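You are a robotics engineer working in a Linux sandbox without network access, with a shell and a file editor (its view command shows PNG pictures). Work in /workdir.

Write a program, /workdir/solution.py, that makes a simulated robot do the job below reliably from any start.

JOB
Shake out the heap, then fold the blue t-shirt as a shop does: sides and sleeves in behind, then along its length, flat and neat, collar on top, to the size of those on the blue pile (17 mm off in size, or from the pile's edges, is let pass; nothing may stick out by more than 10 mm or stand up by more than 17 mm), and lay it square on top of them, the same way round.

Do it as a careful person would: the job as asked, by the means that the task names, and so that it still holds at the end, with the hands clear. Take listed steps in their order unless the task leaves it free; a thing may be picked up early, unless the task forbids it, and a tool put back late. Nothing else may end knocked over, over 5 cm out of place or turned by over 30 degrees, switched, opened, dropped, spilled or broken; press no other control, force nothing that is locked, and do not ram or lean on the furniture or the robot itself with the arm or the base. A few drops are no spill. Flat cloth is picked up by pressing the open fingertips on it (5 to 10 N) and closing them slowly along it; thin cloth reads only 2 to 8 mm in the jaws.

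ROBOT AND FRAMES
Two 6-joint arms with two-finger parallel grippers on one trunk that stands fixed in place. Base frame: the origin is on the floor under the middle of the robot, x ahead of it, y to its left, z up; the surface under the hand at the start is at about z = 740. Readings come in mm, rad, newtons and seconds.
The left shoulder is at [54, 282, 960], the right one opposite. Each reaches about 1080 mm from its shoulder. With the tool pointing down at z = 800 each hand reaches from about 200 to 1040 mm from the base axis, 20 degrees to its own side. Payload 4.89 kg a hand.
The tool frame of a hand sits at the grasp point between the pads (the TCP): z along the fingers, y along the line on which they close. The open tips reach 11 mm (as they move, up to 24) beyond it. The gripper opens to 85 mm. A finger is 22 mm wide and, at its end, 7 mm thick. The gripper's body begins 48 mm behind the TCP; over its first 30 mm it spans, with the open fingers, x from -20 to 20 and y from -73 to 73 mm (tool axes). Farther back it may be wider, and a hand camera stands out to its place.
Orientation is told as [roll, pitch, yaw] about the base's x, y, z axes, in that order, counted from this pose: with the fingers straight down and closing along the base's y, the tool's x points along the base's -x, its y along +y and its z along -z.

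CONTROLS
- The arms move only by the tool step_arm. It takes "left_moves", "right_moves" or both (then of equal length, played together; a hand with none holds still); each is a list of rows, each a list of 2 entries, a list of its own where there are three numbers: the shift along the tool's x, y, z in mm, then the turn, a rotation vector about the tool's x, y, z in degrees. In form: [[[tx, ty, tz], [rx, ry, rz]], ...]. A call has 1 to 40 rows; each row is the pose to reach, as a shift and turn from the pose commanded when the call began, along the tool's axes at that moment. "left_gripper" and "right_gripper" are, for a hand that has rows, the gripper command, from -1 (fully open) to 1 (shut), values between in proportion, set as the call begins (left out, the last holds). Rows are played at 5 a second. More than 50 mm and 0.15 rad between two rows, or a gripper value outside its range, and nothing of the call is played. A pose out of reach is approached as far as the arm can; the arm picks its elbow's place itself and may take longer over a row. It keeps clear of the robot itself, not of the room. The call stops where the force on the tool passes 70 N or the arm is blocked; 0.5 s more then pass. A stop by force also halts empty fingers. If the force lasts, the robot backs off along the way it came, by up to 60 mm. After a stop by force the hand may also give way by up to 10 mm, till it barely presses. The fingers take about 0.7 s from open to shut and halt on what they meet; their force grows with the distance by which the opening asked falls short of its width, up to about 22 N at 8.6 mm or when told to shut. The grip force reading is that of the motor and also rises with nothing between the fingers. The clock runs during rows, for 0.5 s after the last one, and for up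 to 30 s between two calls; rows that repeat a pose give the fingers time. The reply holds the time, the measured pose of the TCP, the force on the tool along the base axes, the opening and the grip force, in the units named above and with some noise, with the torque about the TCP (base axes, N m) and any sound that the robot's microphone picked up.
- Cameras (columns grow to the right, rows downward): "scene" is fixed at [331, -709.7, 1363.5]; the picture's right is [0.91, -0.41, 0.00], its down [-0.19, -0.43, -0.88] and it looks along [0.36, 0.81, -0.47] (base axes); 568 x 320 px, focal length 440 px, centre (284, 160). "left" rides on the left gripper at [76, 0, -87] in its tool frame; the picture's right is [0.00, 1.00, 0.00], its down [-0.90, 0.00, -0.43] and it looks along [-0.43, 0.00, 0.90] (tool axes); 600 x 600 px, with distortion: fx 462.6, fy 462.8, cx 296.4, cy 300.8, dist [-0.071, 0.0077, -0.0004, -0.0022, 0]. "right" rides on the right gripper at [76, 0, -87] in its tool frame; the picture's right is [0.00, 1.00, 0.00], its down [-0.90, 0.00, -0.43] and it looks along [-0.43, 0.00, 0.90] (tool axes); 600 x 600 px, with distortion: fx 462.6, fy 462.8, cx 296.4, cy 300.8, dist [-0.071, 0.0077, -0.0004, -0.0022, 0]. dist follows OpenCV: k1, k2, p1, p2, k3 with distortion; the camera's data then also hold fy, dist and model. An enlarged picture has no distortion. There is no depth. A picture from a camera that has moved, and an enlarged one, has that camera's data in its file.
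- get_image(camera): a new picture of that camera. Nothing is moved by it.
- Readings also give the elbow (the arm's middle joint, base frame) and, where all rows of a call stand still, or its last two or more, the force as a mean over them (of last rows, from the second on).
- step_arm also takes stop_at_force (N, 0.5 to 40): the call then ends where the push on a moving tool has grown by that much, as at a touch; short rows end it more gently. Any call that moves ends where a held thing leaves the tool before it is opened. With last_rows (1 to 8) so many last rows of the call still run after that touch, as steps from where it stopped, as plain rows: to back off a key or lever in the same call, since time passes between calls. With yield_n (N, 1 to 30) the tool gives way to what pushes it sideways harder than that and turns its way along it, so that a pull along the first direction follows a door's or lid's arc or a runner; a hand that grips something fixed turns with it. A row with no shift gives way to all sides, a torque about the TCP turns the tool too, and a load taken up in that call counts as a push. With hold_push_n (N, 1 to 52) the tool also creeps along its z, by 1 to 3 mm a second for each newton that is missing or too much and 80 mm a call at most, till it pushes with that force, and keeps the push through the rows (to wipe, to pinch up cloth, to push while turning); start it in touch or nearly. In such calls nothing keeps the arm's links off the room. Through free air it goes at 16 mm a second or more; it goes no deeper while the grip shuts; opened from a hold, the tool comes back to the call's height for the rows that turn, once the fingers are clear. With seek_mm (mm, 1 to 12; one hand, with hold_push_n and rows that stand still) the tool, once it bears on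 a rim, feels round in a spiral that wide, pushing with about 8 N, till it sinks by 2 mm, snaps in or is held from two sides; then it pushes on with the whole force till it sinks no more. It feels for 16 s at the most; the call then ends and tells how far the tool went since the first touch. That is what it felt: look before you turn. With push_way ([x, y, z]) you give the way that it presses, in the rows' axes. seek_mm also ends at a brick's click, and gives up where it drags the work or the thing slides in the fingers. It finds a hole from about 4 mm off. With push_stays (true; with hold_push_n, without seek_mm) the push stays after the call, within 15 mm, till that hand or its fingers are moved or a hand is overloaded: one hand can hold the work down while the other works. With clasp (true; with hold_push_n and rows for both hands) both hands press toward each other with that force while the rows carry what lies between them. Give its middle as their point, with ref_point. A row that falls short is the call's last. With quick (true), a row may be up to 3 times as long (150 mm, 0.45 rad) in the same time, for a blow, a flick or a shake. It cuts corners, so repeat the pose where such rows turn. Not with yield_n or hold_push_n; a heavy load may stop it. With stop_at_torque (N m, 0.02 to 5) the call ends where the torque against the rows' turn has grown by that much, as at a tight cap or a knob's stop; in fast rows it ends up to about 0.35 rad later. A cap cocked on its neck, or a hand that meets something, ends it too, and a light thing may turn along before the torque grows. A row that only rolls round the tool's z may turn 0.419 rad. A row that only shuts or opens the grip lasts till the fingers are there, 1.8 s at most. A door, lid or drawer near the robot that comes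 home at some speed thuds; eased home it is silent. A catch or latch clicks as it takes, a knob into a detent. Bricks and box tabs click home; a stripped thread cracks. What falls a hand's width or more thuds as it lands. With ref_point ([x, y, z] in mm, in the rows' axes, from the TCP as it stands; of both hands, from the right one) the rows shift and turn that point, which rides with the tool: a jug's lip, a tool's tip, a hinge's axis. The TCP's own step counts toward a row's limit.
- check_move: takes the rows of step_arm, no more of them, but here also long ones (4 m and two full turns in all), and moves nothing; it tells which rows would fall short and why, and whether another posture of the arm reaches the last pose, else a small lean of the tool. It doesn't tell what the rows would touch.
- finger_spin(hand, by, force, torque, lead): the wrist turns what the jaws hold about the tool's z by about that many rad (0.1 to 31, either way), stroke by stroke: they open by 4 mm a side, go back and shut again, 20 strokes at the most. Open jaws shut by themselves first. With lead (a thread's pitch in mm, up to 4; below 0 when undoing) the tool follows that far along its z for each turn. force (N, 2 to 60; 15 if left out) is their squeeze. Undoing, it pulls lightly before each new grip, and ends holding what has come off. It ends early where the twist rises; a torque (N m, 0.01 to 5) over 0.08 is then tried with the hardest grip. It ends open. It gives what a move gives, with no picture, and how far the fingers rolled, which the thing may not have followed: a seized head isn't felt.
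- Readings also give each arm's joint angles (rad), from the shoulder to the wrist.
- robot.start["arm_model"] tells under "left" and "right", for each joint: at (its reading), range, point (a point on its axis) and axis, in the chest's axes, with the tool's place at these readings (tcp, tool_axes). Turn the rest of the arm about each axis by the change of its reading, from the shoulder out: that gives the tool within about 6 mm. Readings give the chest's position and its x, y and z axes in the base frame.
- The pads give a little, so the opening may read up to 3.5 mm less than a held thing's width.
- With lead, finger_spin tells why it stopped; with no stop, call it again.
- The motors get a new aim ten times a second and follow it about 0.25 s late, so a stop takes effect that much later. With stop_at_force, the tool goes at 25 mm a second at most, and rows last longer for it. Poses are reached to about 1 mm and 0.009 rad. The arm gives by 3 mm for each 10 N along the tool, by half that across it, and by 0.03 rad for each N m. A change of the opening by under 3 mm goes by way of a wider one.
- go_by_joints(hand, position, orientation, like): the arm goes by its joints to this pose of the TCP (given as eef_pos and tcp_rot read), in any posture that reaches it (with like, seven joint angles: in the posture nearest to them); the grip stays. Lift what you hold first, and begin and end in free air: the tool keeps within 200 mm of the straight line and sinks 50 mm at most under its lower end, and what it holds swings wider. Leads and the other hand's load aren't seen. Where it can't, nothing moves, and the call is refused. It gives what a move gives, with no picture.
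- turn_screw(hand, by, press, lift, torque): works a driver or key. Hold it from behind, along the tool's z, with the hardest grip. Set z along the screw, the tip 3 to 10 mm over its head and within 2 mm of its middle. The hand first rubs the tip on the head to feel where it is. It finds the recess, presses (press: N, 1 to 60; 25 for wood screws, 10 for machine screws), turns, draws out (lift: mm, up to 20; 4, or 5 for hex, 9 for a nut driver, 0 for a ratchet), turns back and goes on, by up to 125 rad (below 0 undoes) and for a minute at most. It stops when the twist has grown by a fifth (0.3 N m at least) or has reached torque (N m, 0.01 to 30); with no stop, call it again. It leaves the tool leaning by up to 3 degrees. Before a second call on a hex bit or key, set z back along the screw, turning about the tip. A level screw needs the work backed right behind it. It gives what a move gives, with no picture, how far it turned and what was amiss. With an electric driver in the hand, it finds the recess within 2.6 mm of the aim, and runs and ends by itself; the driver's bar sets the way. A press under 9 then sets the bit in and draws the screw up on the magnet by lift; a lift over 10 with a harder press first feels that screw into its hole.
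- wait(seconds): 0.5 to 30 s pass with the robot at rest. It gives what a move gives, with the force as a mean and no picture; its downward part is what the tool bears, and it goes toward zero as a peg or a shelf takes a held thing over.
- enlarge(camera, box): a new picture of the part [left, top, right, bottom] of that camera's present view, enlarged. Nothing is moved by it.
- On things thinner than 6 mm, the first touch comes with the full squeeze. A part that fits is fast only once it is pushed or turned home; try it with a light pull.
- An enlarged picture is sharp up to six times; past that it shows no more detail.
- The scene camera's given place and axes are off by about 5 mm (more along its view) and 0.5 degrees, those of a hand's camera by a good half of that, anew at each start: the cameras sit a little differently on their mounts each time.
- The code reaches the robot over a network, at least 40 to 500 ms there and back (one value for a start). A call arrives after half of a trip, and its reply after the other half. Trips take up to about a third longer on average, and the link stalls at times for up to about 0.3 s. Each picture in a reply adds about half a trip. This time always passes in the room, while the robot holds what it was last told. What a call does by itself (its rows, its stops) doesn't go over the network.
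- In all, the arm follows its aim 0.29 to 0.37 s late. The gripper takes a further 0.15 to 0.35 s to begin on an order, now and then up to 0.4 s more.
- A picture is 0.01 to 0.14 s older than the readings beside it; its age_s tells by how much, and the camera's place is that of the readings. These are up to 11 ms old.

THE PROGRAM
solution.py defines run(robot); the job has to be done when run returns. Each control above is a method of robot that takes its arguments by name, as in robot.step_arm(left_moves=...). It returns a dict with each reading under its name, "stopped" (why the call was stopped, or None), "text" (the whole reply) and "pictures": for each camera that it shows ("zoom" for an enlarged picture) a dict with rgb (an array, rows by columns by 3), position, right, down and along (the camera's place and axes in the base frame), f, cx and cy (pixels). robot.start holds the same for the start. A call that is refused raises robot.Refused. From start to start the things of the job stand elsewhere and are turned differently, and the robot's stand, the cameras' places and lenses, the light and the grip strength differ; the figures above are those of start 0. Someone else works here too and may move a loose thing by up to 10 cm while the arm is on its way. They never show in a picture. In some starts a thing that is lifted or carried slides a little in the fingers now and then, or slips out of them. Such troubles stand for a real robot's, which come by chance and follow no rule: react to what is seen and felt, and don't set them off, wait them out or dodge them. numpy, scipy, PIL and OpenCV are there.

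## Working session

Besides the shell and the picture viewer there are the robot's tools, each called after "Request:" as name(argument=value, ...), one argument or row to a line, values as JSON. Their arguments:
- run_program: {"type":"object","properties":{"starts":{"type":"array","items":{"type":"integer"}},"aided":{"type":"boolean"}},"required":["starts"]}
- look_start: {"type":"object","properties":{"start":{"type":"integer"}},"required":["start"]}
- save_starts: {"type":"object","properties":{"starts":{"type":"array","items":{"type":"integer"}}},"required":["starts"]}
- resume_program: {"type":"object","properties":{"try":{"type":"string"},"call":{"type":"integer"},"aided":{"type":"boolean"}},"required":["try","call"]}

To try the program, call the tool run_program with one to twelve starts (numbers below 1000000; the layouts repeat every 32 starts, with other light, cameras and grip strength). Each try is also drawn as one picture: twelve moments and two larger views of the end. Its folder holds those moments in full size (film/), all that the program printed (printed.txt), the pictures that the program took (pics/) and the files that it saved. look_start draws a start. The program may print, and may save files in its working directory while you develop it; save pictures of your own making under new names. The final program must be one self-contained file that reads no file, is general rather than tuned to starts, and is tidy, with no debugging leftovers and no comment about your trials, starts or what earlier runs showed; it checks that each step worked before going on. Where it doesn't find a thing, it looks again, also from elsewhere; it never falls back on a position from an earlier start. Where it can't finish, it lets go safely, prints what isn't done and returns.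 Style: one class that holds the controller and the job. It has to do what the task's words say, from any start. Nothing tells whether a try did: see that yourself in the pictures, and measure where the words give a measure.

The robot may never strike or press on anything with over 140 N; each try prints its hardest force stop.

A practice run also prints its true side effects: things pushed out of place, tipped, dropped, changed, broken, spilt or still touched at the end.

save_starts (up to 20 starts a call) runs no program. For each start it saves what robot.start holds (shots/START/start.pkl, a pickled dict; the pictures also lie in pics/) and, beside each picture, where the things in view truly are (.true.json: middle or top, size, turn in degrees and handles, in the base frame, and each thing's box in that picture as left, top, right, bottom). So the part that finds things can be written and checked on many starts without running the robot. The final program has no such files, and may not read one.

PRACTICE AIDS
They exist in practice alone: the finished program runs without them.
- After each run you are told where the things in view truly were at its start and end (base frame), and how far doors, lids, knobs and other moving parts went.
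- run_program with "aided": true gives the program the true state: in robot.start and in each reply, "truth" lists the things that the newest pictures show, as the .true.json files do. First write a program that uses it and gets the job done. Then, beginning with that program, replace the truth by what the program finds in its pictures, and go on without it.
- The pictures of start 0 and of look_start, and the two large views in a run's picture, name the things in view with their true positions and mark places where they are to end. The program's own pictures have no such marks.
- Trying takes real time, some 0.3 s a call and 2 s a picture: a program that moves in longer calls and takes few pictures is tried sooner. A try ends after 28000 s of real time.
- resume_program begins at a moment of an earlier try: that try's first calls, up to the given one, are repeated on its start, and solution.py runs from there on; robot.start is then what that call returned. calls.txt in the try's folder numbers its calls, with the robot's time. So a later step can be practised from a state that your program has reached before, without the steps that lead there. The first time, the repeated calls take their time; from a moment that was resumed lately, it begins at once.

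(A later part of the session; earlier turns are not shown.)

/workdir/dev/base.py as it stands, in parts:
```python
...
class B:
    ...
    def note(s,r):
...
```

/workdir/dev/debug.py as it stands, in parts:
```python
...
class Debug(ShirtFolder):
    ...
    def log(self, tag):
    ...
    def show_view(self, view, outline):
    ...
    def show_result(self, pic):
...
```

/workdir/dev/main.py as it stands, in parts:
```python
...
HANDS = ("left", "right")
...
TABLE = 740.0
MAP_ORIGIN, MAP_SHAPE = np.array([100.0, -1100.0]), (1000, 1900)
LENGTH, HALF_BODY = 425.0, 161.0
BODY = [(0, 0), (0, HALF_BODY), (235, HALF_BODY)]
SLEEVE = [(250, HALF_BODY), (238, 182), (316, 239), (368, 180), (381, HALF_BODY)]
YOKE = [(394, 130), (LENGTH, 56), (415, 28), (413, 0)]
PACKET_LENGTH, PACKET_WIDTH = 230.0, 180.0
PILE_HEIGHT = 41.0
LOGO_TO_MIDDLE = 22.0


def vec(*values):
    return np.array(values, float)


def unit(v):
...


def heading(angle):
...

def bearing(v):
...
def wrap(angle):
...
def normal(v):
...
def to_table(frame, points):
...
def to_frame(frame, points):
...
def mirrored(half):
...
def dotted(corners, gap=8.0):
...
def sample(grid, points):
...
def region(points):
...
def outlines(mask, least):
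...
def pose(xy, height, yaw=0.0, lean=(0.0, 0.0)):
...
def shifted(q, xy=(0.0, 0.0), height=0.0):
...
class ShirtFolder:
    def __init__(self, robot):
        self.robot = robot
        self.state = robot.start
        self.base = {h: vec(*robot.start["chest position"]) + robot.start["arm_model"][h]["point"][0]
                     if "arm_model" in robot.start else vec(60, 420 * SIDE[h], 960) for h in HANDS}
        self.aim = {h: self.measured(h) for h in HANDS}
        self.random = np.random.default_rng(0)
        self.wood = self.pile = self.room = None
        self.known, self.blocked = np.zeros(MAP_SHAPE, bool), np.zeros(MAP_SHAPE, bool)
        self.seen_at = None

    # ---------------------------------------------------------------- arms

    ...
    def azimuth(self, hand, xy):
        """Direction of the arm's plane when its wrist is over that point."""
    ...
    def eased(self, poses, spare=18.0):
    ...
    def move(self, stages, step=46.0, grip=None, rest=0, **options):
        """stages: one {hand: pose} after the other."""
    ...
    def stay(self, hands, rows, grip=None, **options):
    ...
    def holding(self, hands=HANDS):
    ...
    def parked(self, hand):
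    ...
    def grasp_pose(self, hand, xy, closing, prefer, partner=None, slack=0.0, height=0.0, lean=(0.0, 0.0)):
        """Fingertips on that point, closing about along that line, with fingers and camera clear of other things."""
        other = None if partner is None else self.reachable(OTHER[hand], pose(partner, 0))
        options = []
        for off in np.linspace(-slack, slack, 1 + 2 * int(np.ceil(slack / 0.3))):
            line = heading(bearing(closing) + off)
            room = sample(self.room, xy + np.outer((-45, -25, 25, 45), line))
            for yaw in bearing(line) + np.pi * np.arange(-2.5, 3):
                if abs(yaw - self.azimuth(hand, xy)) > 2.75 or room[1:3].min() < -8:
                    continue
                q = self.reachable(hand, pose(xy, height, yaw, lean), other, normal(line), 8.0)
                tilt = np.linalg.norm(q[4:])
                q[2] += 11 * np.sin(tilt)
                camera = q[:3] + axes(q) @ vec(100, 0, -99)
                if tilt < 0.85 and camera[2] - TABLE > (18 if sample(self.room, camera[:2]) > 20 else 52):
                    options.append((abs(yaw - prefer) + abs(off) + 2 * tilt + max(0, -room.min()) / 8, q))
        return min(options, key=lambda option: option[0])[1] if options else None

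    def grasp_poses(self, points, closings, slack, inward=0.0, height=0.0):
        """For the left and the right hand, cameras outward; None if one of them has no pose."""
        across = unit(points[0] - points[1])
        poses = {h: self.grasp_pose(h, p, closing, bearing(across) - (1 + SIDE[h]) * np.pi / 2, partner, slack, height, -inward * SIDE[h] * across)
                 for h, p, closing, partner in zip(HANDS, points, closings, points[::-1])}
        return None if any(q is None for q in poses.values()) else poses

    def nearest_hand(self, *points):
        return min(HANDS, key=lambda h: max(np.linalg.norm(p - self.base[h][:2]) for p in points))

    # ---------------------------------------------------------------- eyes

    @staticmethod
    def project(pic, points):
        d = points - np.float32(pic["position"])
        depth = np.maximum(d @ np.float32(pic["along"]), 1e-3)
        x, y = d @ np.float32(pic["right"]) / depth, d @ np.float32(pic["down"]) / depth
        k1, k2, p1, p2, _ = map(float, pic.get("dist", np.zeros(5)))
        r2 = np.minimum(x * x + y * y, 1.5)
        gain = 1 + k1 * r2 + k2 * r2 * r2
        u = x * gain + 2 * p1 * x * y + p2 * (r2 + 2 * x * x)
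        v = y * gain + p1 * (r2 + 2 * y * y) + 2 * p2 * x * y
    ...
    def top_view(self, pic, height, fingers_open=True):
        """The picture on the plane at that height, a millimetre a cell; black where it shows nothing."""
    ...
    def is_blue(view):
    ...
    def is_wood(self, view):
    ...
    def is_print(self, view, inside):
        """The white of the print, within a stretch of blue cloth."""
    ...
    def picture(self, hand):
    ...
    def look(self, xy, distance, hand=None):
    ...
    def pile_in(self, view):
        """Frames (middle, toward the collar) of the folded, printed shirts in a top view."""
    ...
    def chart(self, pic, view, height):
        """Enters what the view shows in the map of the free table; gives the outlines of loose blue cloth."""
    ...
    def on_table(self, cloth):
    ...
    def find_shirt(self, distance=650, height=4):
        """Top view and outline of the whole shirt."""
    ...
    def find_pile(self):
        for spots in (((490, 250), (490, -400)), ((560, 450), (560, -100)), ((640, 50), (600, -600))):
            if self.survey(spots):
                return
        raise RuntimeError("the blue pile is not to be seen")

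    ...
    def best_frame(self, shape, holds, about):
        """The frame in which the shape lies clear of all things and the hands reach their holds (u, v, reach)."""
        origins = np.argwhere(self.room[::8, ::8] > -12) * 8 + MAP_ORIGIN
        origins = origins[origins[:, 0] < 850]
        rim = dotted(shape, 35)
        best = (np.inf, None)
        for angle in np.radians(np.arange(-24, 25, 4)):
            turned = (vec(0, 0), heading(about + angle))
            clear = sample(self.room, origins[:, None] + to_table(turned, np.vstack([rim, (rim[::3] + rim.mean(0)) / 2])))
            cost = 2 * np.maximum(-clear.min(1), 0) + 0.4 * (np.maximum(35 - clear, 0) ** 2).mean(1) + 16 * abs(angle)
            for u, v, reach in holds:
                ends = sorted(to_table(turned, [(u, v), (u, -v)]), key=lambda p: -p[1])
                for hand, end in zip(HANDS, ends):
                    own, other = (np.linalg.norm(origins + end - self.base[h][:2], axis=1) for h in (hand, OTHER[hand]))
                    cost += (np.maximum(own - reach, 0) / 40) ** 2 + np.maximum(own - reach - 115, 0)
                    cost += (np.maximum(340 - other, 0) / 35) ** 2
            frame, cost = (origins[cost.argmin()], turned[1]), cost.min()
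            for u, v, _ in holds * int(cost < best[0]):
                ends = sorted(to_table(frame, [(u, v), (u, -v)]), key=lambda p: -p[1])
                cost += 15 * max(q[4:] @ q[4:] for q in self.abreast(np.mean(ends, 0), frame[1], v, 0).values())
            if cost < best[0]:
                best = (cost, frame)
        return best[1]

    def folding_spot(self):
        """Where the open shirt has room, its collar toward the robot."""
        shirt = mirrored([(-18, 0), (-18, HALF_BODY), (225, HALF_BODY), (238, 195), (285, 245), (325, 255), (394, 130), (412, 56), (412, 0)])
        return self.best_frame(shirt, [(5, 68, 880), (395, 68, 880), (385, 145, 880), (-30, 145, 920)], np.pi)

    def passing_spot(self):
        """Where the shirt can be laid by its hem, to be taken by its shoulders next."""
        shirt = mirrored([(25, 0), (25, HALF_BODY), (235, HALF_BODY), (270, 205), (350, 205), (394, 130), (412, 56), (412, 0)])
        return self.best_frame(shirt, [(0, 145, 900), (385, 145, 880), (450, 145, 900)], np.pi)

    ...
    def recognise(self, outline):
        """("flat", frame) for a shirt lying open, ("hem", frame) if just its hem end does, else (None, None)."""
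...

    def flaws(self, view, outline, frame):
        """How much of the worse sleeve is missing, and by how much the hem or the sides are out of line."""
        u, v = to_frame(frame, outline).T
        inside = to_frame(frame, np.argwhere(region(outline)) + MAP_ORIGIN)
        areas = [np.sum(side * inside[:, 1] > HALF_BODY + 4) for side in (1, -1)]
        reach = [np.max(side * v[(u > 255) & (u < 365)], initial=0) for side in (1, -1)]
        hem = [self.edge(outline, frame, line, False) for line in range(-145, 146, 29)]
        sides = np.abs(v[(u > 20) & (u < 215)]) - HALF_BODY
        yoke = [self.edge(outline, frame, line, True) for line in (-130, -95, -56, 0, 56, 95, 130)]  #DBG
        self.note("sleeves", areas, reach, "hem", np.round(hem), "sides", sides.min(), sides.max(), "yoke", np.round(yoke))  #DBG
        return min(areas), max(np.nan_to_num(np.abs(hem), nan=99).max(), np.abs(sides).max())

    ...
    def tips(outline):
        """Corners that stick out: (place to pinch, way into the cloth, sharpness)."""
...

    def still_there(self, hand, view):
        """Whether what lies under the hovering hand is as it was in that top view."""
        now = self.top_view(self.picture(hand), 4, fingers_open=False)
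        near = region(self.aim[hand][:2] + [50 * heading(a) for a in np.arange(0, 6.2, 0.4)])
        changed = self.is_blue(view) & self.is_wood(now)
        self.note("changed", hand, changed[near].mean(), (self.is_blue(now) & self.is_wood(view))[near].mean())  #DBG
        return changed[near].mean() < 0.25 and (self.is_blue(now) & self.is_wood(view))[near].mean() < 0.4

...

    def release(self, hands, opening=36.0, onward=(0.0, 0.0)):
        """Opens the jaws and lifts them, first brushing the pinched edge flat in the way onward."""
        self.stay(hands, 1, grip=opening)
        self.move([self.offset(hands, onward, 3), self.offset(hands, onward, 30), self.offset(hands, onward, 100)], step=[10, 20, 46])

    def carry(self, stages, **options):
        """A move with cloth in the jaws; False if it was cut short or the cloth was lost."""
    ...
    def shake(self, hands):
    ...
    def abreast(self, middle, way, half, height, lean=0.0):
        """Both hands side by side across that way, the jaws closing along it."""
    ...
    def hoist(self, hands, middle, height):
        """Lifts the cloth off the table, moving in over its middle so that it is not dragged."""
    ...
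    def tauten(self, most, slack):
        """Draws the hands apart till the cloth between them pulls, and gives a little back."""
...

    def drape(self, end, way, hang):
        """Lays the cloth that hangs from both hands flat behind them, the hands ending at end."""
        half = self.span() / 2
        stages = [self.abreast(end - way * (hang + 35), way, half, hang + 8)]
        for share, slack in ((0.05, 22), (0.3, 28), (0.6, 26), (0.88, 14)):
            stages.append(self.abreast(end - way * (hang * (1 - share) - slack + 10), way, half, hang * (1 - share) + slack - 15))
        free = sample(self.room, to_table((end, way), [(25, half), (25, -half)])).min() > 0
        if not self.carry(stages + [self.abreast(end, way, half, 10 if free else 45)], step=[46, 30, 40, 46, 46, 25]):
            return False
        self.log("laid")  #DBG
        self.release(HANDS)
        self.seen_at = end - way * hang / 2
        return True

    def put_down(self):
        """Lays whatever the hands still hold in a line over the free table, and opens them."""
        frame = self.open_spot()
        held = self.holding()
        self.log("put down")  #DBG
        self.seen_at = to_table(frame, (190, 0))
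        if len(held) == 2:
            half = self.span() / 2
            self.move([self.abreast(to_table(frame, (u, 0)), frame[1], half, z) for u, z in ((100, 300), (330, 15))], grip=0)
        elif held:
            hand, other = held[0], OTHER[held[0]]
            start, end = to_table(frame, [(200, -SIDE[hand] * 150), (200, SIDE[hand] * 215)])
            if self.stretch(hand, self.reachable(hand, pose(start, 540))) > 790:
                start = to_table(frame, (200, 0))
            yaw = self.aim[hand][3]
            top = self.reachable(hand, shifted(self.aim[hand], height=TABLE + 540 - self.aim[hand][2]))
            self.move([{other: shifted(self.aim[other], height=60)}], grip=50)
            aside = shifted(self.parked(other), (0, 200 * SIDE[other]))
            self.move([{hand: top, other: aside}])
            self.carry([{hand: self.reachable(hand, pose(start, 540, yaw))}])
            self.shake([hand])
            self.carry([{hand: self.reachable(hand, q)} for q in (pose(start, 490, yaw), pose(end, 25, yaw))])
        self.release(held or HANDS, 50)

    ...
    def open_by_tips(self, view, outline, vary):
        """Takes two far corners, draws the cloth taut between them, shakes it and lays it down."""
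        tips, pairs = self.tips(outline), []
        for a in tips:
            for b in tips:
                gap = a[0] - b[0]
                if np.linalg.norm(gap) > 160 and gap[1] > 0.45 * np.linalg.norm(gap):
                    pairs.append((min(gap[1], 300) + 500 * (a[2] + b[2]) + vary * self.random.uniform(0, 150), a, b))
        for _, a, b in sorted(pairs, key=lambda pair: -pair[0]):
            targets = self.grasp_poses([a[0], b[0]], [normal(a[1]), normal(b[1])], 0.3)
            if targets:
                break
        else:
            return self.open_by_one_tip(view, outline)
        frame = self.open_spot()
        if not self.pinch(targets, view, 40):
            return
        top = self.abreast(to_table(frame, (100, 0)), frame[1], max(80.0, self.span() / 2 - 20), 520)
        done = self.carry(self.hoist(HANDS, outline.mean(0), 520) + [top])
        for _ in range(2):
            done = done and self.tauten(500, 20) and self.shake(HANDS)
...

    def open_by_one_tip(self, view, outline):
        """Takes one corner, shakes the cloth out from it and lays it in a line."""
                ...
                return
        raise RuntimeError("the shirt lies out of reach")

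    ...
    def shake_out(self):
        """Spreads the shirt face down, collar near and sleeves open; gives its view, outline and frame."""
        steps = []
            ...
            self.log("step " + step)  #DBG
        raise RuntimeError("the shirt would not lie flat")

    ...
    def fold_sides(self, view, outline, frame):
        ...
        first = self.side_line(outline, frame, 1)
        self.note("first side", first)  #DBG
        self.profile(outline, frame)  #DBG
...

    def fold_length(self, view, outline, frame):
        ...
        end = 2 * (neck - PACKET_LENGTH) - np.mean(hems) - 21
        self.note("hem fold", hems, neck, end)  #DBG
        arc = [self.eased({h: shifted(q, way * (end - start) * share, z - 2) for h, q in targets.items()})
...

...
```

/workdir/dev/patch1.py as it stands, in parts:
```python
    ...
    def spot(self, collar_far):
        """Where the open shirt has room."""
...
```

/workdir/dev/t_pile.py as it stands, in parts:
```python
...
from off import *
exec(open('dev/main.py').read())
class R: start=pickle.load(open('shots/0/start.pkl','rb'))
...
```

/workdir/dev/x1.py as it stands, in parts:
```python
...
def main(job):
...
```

View /workdir/view/m.png

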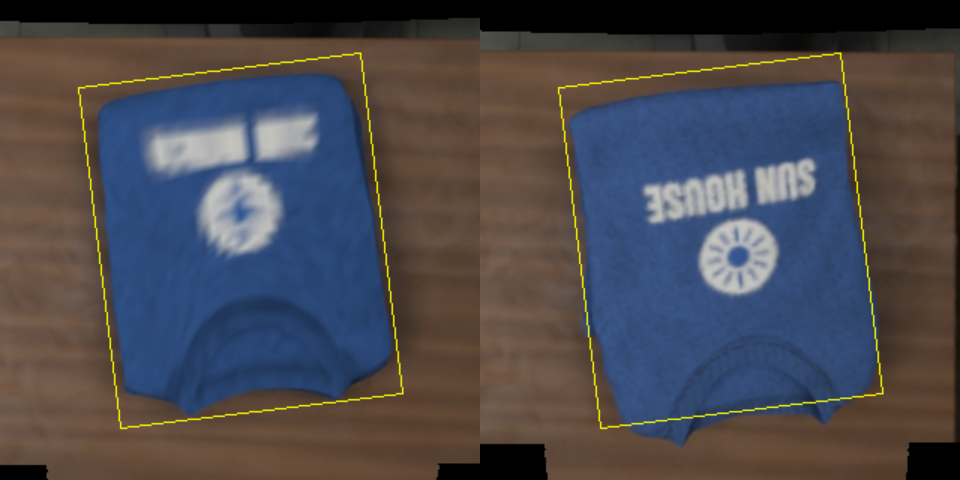

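```bash
cd /workdir; cat > dev/patch2.py <<'E'
s = open('dev/main.py').read()
def rep(a, b, n=1):
    global s
    assert s.count(a) == n, (s.count(a), a)
    s = s.replace(a, b)

rep('''PACKET_LENGTH, PACKET_WIDTH = 230.0, 180.0
PILE_HEIGHT = 41.0
''', '''CUFF = (305.0, 222.0)
PILE_LENGTH, PILE_WIDTH, PILE_HEIGHT = 222.0, 182.0, 41.0
''')
rep('''LOGO_TO_MIDDLE = 22.0
''', '''LOGO_TO_MIDDLE = 22.0

# A packet that hangs from its fold grows longer, and wider at the hem, so it is folded a little smaller.
PACKET_LENGTH = 212.0
FOLD_LINE = np.array([84.0, 92.0])
STATIONS = (0.0, 380.0)
''')
rep('''        self.known, self.blocked = np.zeros(MAP_SHAPE, bool), np.zeros(MAP_SHAPE, bool)
        self.seen_at = None
''', '''        self.known, self.blocked = np.zeros(MAP_SHAPE, bool), np.zeros(MAP_SHAPE, bool)
        self.seen_at = self.laid_in = None
        self.leeway = 0.0
''')
rep('''            room = sample(self.room, xy + np.outer((-45, -25, 25, 45), line))
            for yaw in bearing(line) + np.pi * np.arange(-2.5, 3):
                if abs(yaw - self.azimuth(hand, xy)) > 2.75 or room[1:3].min() < -8:
                    continue
''', '''            room = sample(self.room, to_table((xy, line), mirrored([(-25, 11), (25, 11)]))).min() if height < PILE_HEIGHT else np.inf
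            for yaw in bearing(line) + np.pi * np.arange(-2.5, 3):
                if abs(yaw - self.azimuth(hand, xy)) > 2.75 or room < -3:
                    continue
''')
rep("max(0, -room.min()) / 8", "max(0, 12 - room) / 15")
rep('''        """For the left and the right hand, cameras outward; None if one of them has no pose."""
        across''', '''        """For the left and the right hand, in that order, cameras outward; None if one of them has no pose."""
        across''')
rep('''                    cost += (np.maximum(340 - other, 0) / 35) ** 2
''', '''                    cost += (np.maximum(340 - other, 0) / 35) ** 2 + (np.maximum(260 - own, 0) / 30) ** 2
''')
rep("mirrored([(-18, 0), (-18, HALF_BODY), (225, HALF_BODY), (238, 195), (285, 245), (325, 255), (394, 130), (412, 56), (412, 0)])",
    "mirrored([(-24, 0), (-24, HALF_BODY), (225, HALF_BODY), (238, 195), (285, 245), (325, 255), (390, 130), (404, 56), (404, 0)])")
rep("mirrored([(25, 0), (25, HALF_BODY), (235, HALF_BODY), (270, 205), (350, 205), (394, 130), (412, 56), (412, 0)])",
    "mirrored([(5, 0), (5, HALF_BODY), (235, HALF_BODY), (270, 205), (350, 205), (390, 130), (404, 56), (404, 0)])")
rep("[(0, 145, 900), (385, 145, 880), (450, 145, 900)]", "[(30, 145, 900), (385, 145, 880), (450, 145, 900)]")

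rep('''    @staticmethod
    def edge(outline''', '''    def find_yoke(self, outline, guess):
        """The shirt's frame as its collar and shoulders alone give it, if they lie about where guessed."""
        tree, yoke, neck = cKDTree(outline), dotted(mirrored(YOKE), 5), (LENGTH, 0)
        best = (0.7, None)
        for shift in (-30, 0, 30):
            frame, gaps = self.settle(tree, (to_table(guess, (shift, 0)), guess[1]), yoke)
            score = (gaps[np.abs(yoke[:, 1]) < 85] < 8).mean()
            if score > best[0] and np.linalg.norm(to_table(frame, neck) - to_table(guess, neck)) < 55 and frame[1] @ guess[1] > 0.95:
                best = (score, frame)
        self.note("yoke", best[0], best[1] and to_frame(guess, to_table(best[1], neck)), best[1] and np.degrees(wrap(bearing(best[1][1]) - bearing(guess[1]))))  #DBG
        return best[1]

    @staticmethod
    def edge(outline''')
rep('''    def flaws(self, view, outline, frame):
        """How much of the worse sleeve is missing, and by how much the hem or the sides are out of line."""
''', '''    def border(self, outline, frame, side, last):
        """That side's edge as a line: its v at the STATIONS, and how far the cloth strays from it."""
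        u = np.arange(20.0, last, 12.0)
        v = np.nan_to_num([self.edge(outline, (frame[0], normal(frame[1])), -station, side > 0, 6) for station in u])
        line = np.polyfit(u, v, 1)
        return np.polyval(line, STATIONS), np.abs(v - np.polyval(line, u)).max()

    def centred(self, outline, frame, last):
        """The frame midway between both side edges, the widths at the STATIONS, and how far the edges stray."""
        (first, stray), (second, other_stray) = (self.border(outline, frame, side, last) for side in (1, -1))
        near, far = to_table(frame, np.stack([STATIONS, (first + second) / 2], 1))
        return (near, unit(far - near)), first - second, max(stray, other_stray)

    def flaws(self, outline, frame):
        """The area that shows of the smaller sleeve, and by how much the hem or the sides are out of line."""
''')
rep("        reach = [np.max(side * v[(u > 255) & (u < 365)], initial=0) for side in (1, -1)]\n",
    "        reach = [np.max(side * v[(u > 255) & (u < 365)], initial=0) for side in (1, -1)]  #DBG\n")

a, b = s.index("    def still_there"), s.index("    def release(")
s = s[:a] + '''    def still_there(self, hand, view, height):
        """Whether what lies under the hovering hand is as it was in that top view."""
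        now = self.top_view(self.picture(hand), height, fingers_open=False)
        near = region(self.aim[hand][:2] + [50 * heading(a) for a in np.arange(0, 6.2, 0.4)])
        gone, come = ((self.is_blue(a) & self.is_wood(b))[near].mean() for a, b in ((view, now), (now, view)))
        self.note("changed", hand, gone, come)  #DBG
        return gone < 0.25 and come < 0.4

    def close_on_cloth(self, hands):
        """Presses the open fingertips down and shuts them; a jaw that does not bite hard is shut anew."""
        for _ in range(4):
            self.stay(hands, 2, hold_push_n=6)
            if all(self.state[h + "_ft_force"][2] > 2.5 for h in hands):
                break
        self.stay(hands, 1, grip=0, hold_push_n=6)
        self.log("pinched")  #DBG
        for _ in range(2):
            weak = [h for h in self.holding(hands) if self.state[h + "_finger_force"] < 12]
            if weak:
                self.stay(weak, 1, grip=max(self.state[h + "_grip_width"] for h in weak) + 3.5, hold_push_n=6)
                self.stay(weak, 1, grip=0, hold_push_n=6)
                self.log("pinched anew")  #DBG

    def pinch(self, targets, view, opening=36.0):
        """Takes the cloth at these poses, if it still lies there; lets go again unless every hand holds."""
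        hands = list(targets)
        above = {h: shifted(targets[h], height=130) if h in targets else self.parked(h) for h in HANDS}
        if not self.move([above], grip=opening, rest=1):
            return False
        if not all(self.still_there(h, view, q[2] - TABLE + 4) for h, q in targets.items()):
            return False
        empty = hands
        for wider in (0, 14):
            down = [{h: shifted(targets[h], height=z) for h in empty} for z in (52, 4)]
            if not self.move(down, step=[46, 12], grip=opening + wider):
                break
            self.close_on_cloth(empty)
            empty = [h for h in hands if h not in self.holding()]
            if not empty:
                return True
        self.release(hands, opening)
        return False

''' + s[b:]

a, b = s.index("    def drape("), s.index("    def put_down(")
s = s[:a] + '''    def drape(self, end, way, hang, short=0.0, brush=0.0):
        """Lays the cloth that hangs from both hands flat behind them; the hands stop that short of end."""
        half = self.span() / 2
        stages = [self.abreast(end - way * (hang + 35), way, half, hang + 8)]
        for share, slack in ((0.05, 22), (0.3, 28), (0.6, 26), (0.88, 14)):
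            stages.append(self.abreast(end - way * (hang * (1 - share) - slack + 10), way, half, hang * (1 - share) + slack - 15))
        end = end - way * short
        free = sample(self.room, to_table((end, way), [(25, half), (25, -half)])).min() > 0 or brush
        if not self.carry(stages + [self.abreast(end, way, half, 10 if free else 45)], step=[46, 30, 40, 46, 46, 25]):
            return False
        self.log("laid")  #DBG
        self.release(HANDS, 22 if brush else 36, brush * way)
        self.seen_at = end - way * hang / 2
        return True

''' + s[b:]
rep('''        self.seen_at = to_table(frame, (190, 0))
''', '''        self.seen_at, self.laid_in = to_table(frame, (190, 0)), None
''')
rep('''        if not self.pinch(targets, view, 40):
            return
        top''', '''        if not self.pinch(targets, view, 40):
            return
        self.laid_in = None
        top''')

a = s.index("    def open_by_one_tip")
s = s[:a] + open('dev/tail.py').read()
open('dev/main.py', 'w').write(s)
E
cat > dev/tail.py <<'E'
    def open_by_one_tip(self, view, outline, height=0.0):
        """Takes one corner, shakes the cloth out from it and lays it in a line, that corner to the other side."""
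        middle = outline.mean(0)
        for place, inward, _ in sorted(self.tips(outline), key=lambda tip: -tip[2] - self.random.uniform(0, 0.15)):
            hand = "right" if place[1] > middle[1] else "left"
            target = self.grasp_pose(hand, place, normal(inward), 0.0, slack=1.2, height=height)
            if target is not None:
                if self.pinch({hand: target}, view, 40):
                    self.carry(self.hoist([hand], middle, 540))
                    self.put_down()
                return
        raise RuntimeError("the shirt lies out of reach")

    def edge_poses(self, frame, places, inward, slack, lean=0.0, height=0.0):
        """Grasp poses for two places of an edge across the frame; set deeper in the cloth where there is no room."""
        for deeper in (0, 18):
            points = to_table(frame, np.array(places) + (inward * deeper, 0))
            if not np.isfinite(points).all():
                break
            points = points[np.argsort(-points[:, 1])]
            across = unit(points[0] - points[1])
            targets = self.grasp_poses(points, [normal(across)] * 2, slack, lean, height) if across[1] > 0.35 else None
            if targets:
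                return targets
        return None

    def open_by_edge(self, view, outline, targets, spot, level, **manner):
        """Takes two places of the hem or the shoulders (at u = level), shakes the shirt and lays it in the spot."""
        if not self.pinch(targets, view):
            return
        way, span = spot[1] * np.sign(level - LENGTH / 2), self.span()
        end, hang = to_table(spot, (level, 0)), max(level, LENGTH - level) - 6
        top = self.abreast(end - way * (hang - 50), way, span / 2 - 2, hang + 75)
        self.laid_in = spot
        if not (self.carry(self.hoist(HANDS, outline.mean(0), hang + 75) + [top]) and self.tauten(span + 30, 6)
                and self.shake(HANDS) and self.drape(end, way, hang, **manner)):
            self.put_down()

    def open_by_hem(self, view, outline, frame):
        targets = self.edge_poses(frame, [(self.edge(outline, frame, v, False) + 6, v) for v in (145, -145)], 1, 0.9)
        if targets:
            self.open_by_edge(view, outline, targets, self.passing_spot(), 6, short=25)
        return bool(targets)

    def open_by_shoulders(self, view, outline, frame, height=0.0):
        """Pinches the shoulders as far out as their seams lie open, but clear of where they are folded in."""
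        seam_u, seam_v = np.array(YOKE[1::-1] + SLEEVE[:1:-1]).T
        reach = np.array([next((v for v in range(145, 60, -10) if self.edge(outline, frame, side * v, True)
                                > np.interp(v, seam_v, seam_u) - 22), 0) for side in (1, -1)])
        reach = np.maximum(reach - 30 * (reach < 125), 62)
        reach = np.minimum(reach, reach.min() + 30)
        places = [(self.edge(outline, frame, v, True) - (6 if abs(v) > 90 else 0), v) for v in reach * (1, -1)]
        self.note("shoulders", np.array(places).ravel())  #DBG
        targets = self.edge_poses(frame, places, -1, 1.2, 0.15 * (reach.max() < 90), height)
        if targets:
            self.open_by_edge(view, outline, targets, self.folding_spot(), np.mean(places, 0)[0], brush=self.brush)
        return bool(targets)

    def lies_ready(self, outline, frame, tries):
        """Whether the open shirt is fit to be folded; a little less is asked after each try."""
        sleeve, body = self.flaws(outline, frame)
        clear = sample(self.room, to_table(frame, mirrored(BODY))).min() > -12
        return clear and frame[1][0] < -0.85 and sleeve > 4300 - 700 * tries and body < 11 + 2 * tries

    def shake_out(self):
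        """Spreads the shirt face down, collar near and sleeves open; gives its view, outline and frame."""
        steps = []
        for _ in range(30):
            view, outline = self.find_shirt(650 if steps or self.laid_in else 450)
            state, frame = self.recognise(outline)
            frame = frame or self.laid_in
            yoke = frame and self.find_yoke(outline, frame)
            face_up = self.is_print(view, region(outline)).sum() > 800
            if state == "flat" and not face_up and self.lies_ready(outline, frame, steps.count("shoulders")):
                return view, outline, (frame[0], unit(to_table(yoke or frame, (LENGTH, 0)) - frame[0]))
            reversed_ = state == "flat" and abs(frame[1][0]) > 0.5 and face_up != (frame[1][0] > 0)
            yoke = yoke or (frame if state == "flat" else None)
            rest_shoulders = steps[-2:] == ["shoulders"] * 2 if state else steps[-4:] == ["shoulders"] * 4
            if yoke and not reversed_ and not rest_shoulders and self.open_by_shoulders(view, outline, yoke):
                steps.append("shoulders")
            elif state and not reversed_ and steps[-3:] != ["hem"] * 3 and self.open_by_hem(view, outline, frame):
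                steps.append("hem")
            elif reversed_ or steps[-3:] == ["tips"] * 3:
                self.open_by_one_tip(view, outline)
                steps.append("one tip")
            else:
                self.open_by_tips(view, outline, vary=bool(steps))
                steps.append("tips")
            self.log("step " + steps[-1])  #DBG
        raise RuntimeError("the shirt would not lie flat")

    # ---------------------------------------------------------------- folding

    def corner_move(self, outline, frame, side, line):
        """(start, end, landing height) that fold the corner of the hem in along that line."""
        u = np.nan_to_num(self.edge(outline, frame, side * 135, False)) + 14
        local = to_frame(frame, outline) * (1, side)
        v = local[np.abs(local[:, 0] - u - 18) < 18, 1].max(initial=100) - 7
        return (*to_table(frame, [(u, side * v), (u + 2, side * (2 * line - v + 5))]), 14)

    @staticmethod
    def cuff_move(outline, frame, side, line):
        """The same for the cuff, which ends as if the sleeve had lain fully open."""
        local = to_frame(frame, outline) * (1, side)
        u, v = local[(local[:, 1] - 1000 * (np.abs(local[:, 0] - 290) > 75)).argmax()] - (0, 12)
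        end = max(u, CUFF[0]), side * (2 * line - max(v, CUFF[1]) + 5)
        return (*to_table(frame, [(u, side * v), end]), 16 if side > 0 else 22)

    def fold_poses(self, moves):
        """{hand: (grasp pose, move)} for one move or for two at once; None if the hands cannot do them."""
        if len(moves) == 1:
            start, end, _ = moves[0]
            hand = self.nearest_hand(start, end)
            target = self.grasp_pose(hand, start, end - start, 0.0, slack=0.9)
            return None if target is None else {hand: (target, moves[0])}
        cuff, corner = moves
        moves = [corner, cuff] if cuff[0][1] + cuff[1][1] < -100 else [cuff, corner]
        targets = self.grasp_poses([start for start, _, _ in moves], [end - start for start, end, _ in moves], 0.6)
        ends = self.eased({h: pose(end, 0) for h, (_, end, _) in zip(HANDS, moves)})
        if not targets or any(np.linalg.norm(q[4:]) > 0.95 for q in ends.values()):
            return None
        return {h: (targets[h], move) for h, move in zip(HANDS, moves)}

    def turn_over(self, view, plan):
        """Pinches an edge of the cloth and carries it over in an arc; False if it could not be taken."""
        if not plan or not self.pinch({h: target for h, (target, _) in plan.items()}, view, 30):
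            return False
        arc = [self.eased({h: pose(start + (end - start) * share, 2 + np.linalg.norm(end - start) * rise + (landing - 2) * settle, target[3])
                           for h, (target, (start, end, landing)) in plan.items()})
               for share, rise, settle in ((0.1, 0.25, 0), (0.28, 0.42, 0), (0.5, 0.485, 0), (0.72, 0.4, 0.3), (0.9, 0.2, 0.8), (1, 0, 1))]
        arc[-1] = {h: shifted(q, height=14 * np.sin(np.linalg.norm(q[4:]))) for h, q in arc[-1].items()}
        self.carry(arc, step=30, rest=1)
        self.log("over")  #DBG
        self.release(list(plan), 18, 26 * unit(sum(end - start for _, (start, end, _) in plan.values())))
        return True

    def fold_side(self, view, outline, frame, side, line):
        """Folds a side in along the line (its distance at the STATIONS); gives the new view and outline, or None.

        Both hands take cuff and corner at once where they reach; else one takes the corner first.
        """
        corner = self.corner_move(outline, frame, side, line[0])
        plan = self.fold_poses([self.cuff_move(outline, frame, side, line[1]), corner]) if side < 0 else None
        if not plan:
            if not self.turn_over(view, self.fold_poses([corner])):
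                return None
            view, outline = self.find_shirt(600, 6)
            plan = self.fold_poses([self.cuff_move(outline, frame, side, line[1])])
        return self.find_shirt(600, 6) if self.turn_over(view, plan) else None

    def profile(self, outline, frame, last=400):  #DBG
        u, v = to_frame(frame, outline).T  #DBG
        rows = [v[np.abs(u - a) < 5] for a in range(15, last, 40)]  #DBG
        self.note("profile", np.array([r.max() if len(r) else 0 for r in rows]).round(), np.array([r.min() if len(r) else 0 for r in rows]).round())  #DBG

    def fold_sides(self, view, outline, frame):
        """Folds both sides and sleeves in; gives the strip's view, outline and frame, or None if it is not neat."""
        self.laid_in = frame
        seen = self.fold_side(view, outline, frame, 1, FOLD_LINE)
        if not seen:
            return None
        first, stray = self.border(seen[1], frame, 1, 375)
        self.note("first side", first, stray)  #DBG
        self.profile(seen[1], frame)  #DBG
        if np.abs(first - FOLD_LINE).max() > 18 + self.leeway or stray > 13 + self.leeway:
            return None
        seen = self.fold_side(*seen, frame, -1, 2 * FOLD_LINE - first)
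        if not seen:
            return None
        self.profile(seen[1], frame)  #DBG
        frame, widths, stray = self.centred(seen[1], frame, 375)
        self.note("widths", widths, stray)  #DBG
        self.laid_in = frame
        neat = (np.abs(widths - 2 * FOLD_LINE) < vec(22, 15) + self.leeway).all() and stray < 13 + self.leeway
        return (*seen, frame) if neat else None

    def fold_length(self, view, outline, frame):
        """Carries the hem over to the shoulders with both hands; gives the fold's frame, or None."""
        neck = to_frame(frame, outline)[:, 0].max()
        hems = [self.edge(outline, frame, v, False) for v in (65, -65)]
        targets = self.edge_poses(frame, [(hems[0] + 6, 65), (hems[1] + 6, -65)], 1, 0.3, 0.15, 2)
        if not targets or not self.pinch(targets, view, 32):
            return None
        fold = neck - PACKET_LENGTH
        travel = 2 * (fold - np.mean([to_frame(frame, q[:2])[0] for q in targets.values()])) - 27
        self.note("hem fold", hems, neck, travel)  #DBG
        arc = [self.eased({h: shifted(q, frame[1] * travel * share, z) for h, q in targets.items()})
               for share, z in ((0.06, 53), (0.3, 143), (0.55, 158), (0.8, 103), (0.96, 43), (1, 22))]
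        self.carry(arc, step=30, rest=1)
        self.release(HANDS, 20, 24 * frame[1])
        self.seen_at = to_table(frame, (fold + PACKET_LENGTH / 2, 0))
        return to_table(frame, (fold, 0)), frame[1]

    # ---------------------------------------------------------------- stacking

    def measure_pile(self, hand):
        for _ in range(3):
            piles = self.pile_in(self.top_view(self.look(self.pile[0], 420, hand), PILE_HEIGHT - 3))
            piles = [pile for pile in piles if np.linalg.norm(pile[0] - self.pile[0]) < 40]
            if piles:
                self.pile = piles[0]
                self.note("pile", self.pile[0], np.degrees(bearing(self.pile[1])))  #DBG
                return
            self.find_pile()
        raise RuntimeError("the blue pile is not to be seen")

    def measure_packet(self, hand, frame):
        """The packet's view, the places to pinch its fold, its frame and its length; None if it is not neat."""
        pic = self.look(to_table(frame, (PACKET_LENGTH / 2, 0)), 420, hand)
        view = self.top_view(pic, 12)
        outline = self.on_table(self.chart(pic, view, 12))
        if outline is None:
            return None
        self.show_view(view, outline)  #DBG
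        fold = np.nan_to_num(np.median([self.edge(outline, frame, v, False) for v in range(-60, 61, 15)]))
        frame, _, stray = self.centred(outline, (to_table(frame, (fold, 0)), frame[1]), 170)
        u, v = to_frame(frame, outline).T
        length, width = u.max(), np.ptp(v)
        filled = cv2.contourArea(np.float32(outline)) / (np.ptp(u) * width)
        self.note("packet", length, width, stray, filled)  #DBG
        self.profile(outline, frame, 220)  #DBG
        if max(abs(length - PACKET_LENGTH), abs(width - PILE_WIDTH - 4), stray) > 15 + self.leeway or filled < 0.82:
            return None
        return view, [(self.edge(outline, frame, v, False) + 10, v) for v in (66, -66)], frame, length

    def follow_pile(self, hand):
        """With the packet hanging over it, looks whether the pile has been moved."""
        for pile in self.pile_in(self.top_view(self.picture(hand), PILE_HEIGHT - 3, fingers_open=False)):
            self.note("pile under the hands", to_frame(self.pile, pile[0]), np.degrees(wrap(bearing(pile[1]) - bearing(self.pile[1]))))  #DBG
            if 15 < np.linalg.norm(pile[0] - self.pile[0]) < 130:
                self.pile = pile

    def transfer(self, hand, view, places, frame, length, height=0.0):
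        """Lifts the packet by its fold and draws it over the pile, so that it lands face up."""
        targets = self.edge_poses(frame, places, 1, 0.0, 0.15, height + 8)
        if not targets or not self.pinch(targets, view, 46):
            return False
        half = self.span() / 2 + 1

        def over(*stages):
            return [self.abreast(to_table(self.pile, (u, 0)), -self.pile[1], half, z, 0.15) for u, z in stages]

        rise = [self.abreast(to_table(frame, (u, 0)), frame[1], half, z, 0.15) for u, z in ((35, 80 + height), (110, 185 + height), (150, 295))]
        end = 16 - length / 2
        done = self.carry(rise + over((120, 295)), step=35, rest=1)
        if done:
            self.follow_pile(hand)
            done = self.carry(over((165, 285), (160, 235), (70, 205), (0, 150), (end + 45, 92), (end + 20, 70), (end, 60)), step=22, rest=1)
        if not done and self.holding():
            self.put_down()
            return False
        self.log("on pile")  #DBG
        self.release(HANDS, 30)
        return True

    def stack(self, frame):
        """Lays the packet on the pile and checks it there; what is not neat is taken off again."""
        hand = self.nearest_hand(frame[0], to_table(self.pile, (150, 0)))
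        self.measure_pile(hand)
        packet = self.measure_packet(hand, frame)
        if not packet or not self.transfer(hand, *packet):
            return False
        self.laid_in = None
        for tries_left in (2, 1, 0):
            pic = self.look(self.pile[0], 420, hand)
            self.show_result(pic)  #DBG
            view = self.top_view(pic, PILE_HEIGHT + 17)
            outline = min(outlines(self.is_blue(view), 20000), key=lambda o: np.linalg.norm(o.mean(0) - self.pile[0]), default=None)
            if outline is None or self.on_table(self.chart(pic, self.top_view(pic, 4), 4)) is not None and np.ptp(outline, axis=0).max() > 330:
                return False
            printed = self.pile_in(self.top_view(pic, PILE_HEIGHT + 24))
            if not printed:
                self.open_by_one_tip(view, outline, PILE_HEIGHT)
                return False
            shift, turn, proud = self.misfit(outline, printed[0])
            self.note("RESULT misfit", shift, np.degrees(turn), proud)  #DBG
            square = np.abs(shift).max() < 11 + self.leeway and abs(turn) < 0.12
            if square and proud < 17 + self.leeway:
                return True
            axis = heading(bearing(self.pile[1]) + (0 if abs(turn) < 0.12 else turn))
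            frame = (to_table(self.pile, shift) - axis * PILE_LENGTH / 2, axis)
            if square or not tries_left:
                self.open_by_shoulders(view, outline, (to_table(frame, (PILE_LENGTH - LENGTH, 0)), axis), PILE_HEIGHT)
                return False
            if not self.transfer(hand, view, [(10, 66), (10, -66)], frame, packet[-1], PILE_HEIGHT):
                return False
        return False

    def misfit(self, outline, printed):
        """How far the packet is shifted and turned on the pile, and how far any of it stands over the edges."""
        u, v = to_frame(self.pile, outline).T
        near = np.median([self.edge(outline, self.pile, line, False) for line in range(-60, 61, 15)])
        left, right = (np.interp(60, STATIONS, self.border(outline, (to_table(self.pile, (-100, 0)), self.pile[1]), side, 170)[0]) for side in (1, -1))
        over = np.maximum(0, vec(u.max(), left, -near, -right) - vec(PILE_LENGTH, PILE_WIDTH, PILE_LENGTH, PILE_WIDTH) / 2)
        proud = max(np.abs(u).max() - PILE_LENGTH / 2, np.abs(v).max() - PILE_WIDTH / 2)
        return over[:2] - over[2:], wrap(bearing(printed[1]) - bearing(self.pile[1])), proud

    # ---------------------------------------------------------------- the job

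    def fold_and_stack(self):
        self.find_pile()
        for self.leeway in (0, 0, 3, 6, 12):
            strip = self.fold_sides(*self.shake_out())
            fold = strip and self.fold_length(*strip)
            if fold and self.stack(fold):
                return
            self.log("step again")  #DBG
        raise RuntimeError("the shirt would not fold neatly")

    def run(self):
        try:
            self.fold_and_stack()
        except (RuntimeError, self.robot.Refused) as trouble:
            print(f"The shirt is not folded and on the pile: {trouble}.")
            if self.holding():
                self.put_down()
        self.move([{h: self.parked(h) for h in HANDS}], grip=85)


def run(robot):
    ShirtFolder(robot).run()
E
python3 dev/patch2.py && python3 -m py_compile dev/main.py && wc -l dev/main.py
```

```text
1050 dev/main.py
```

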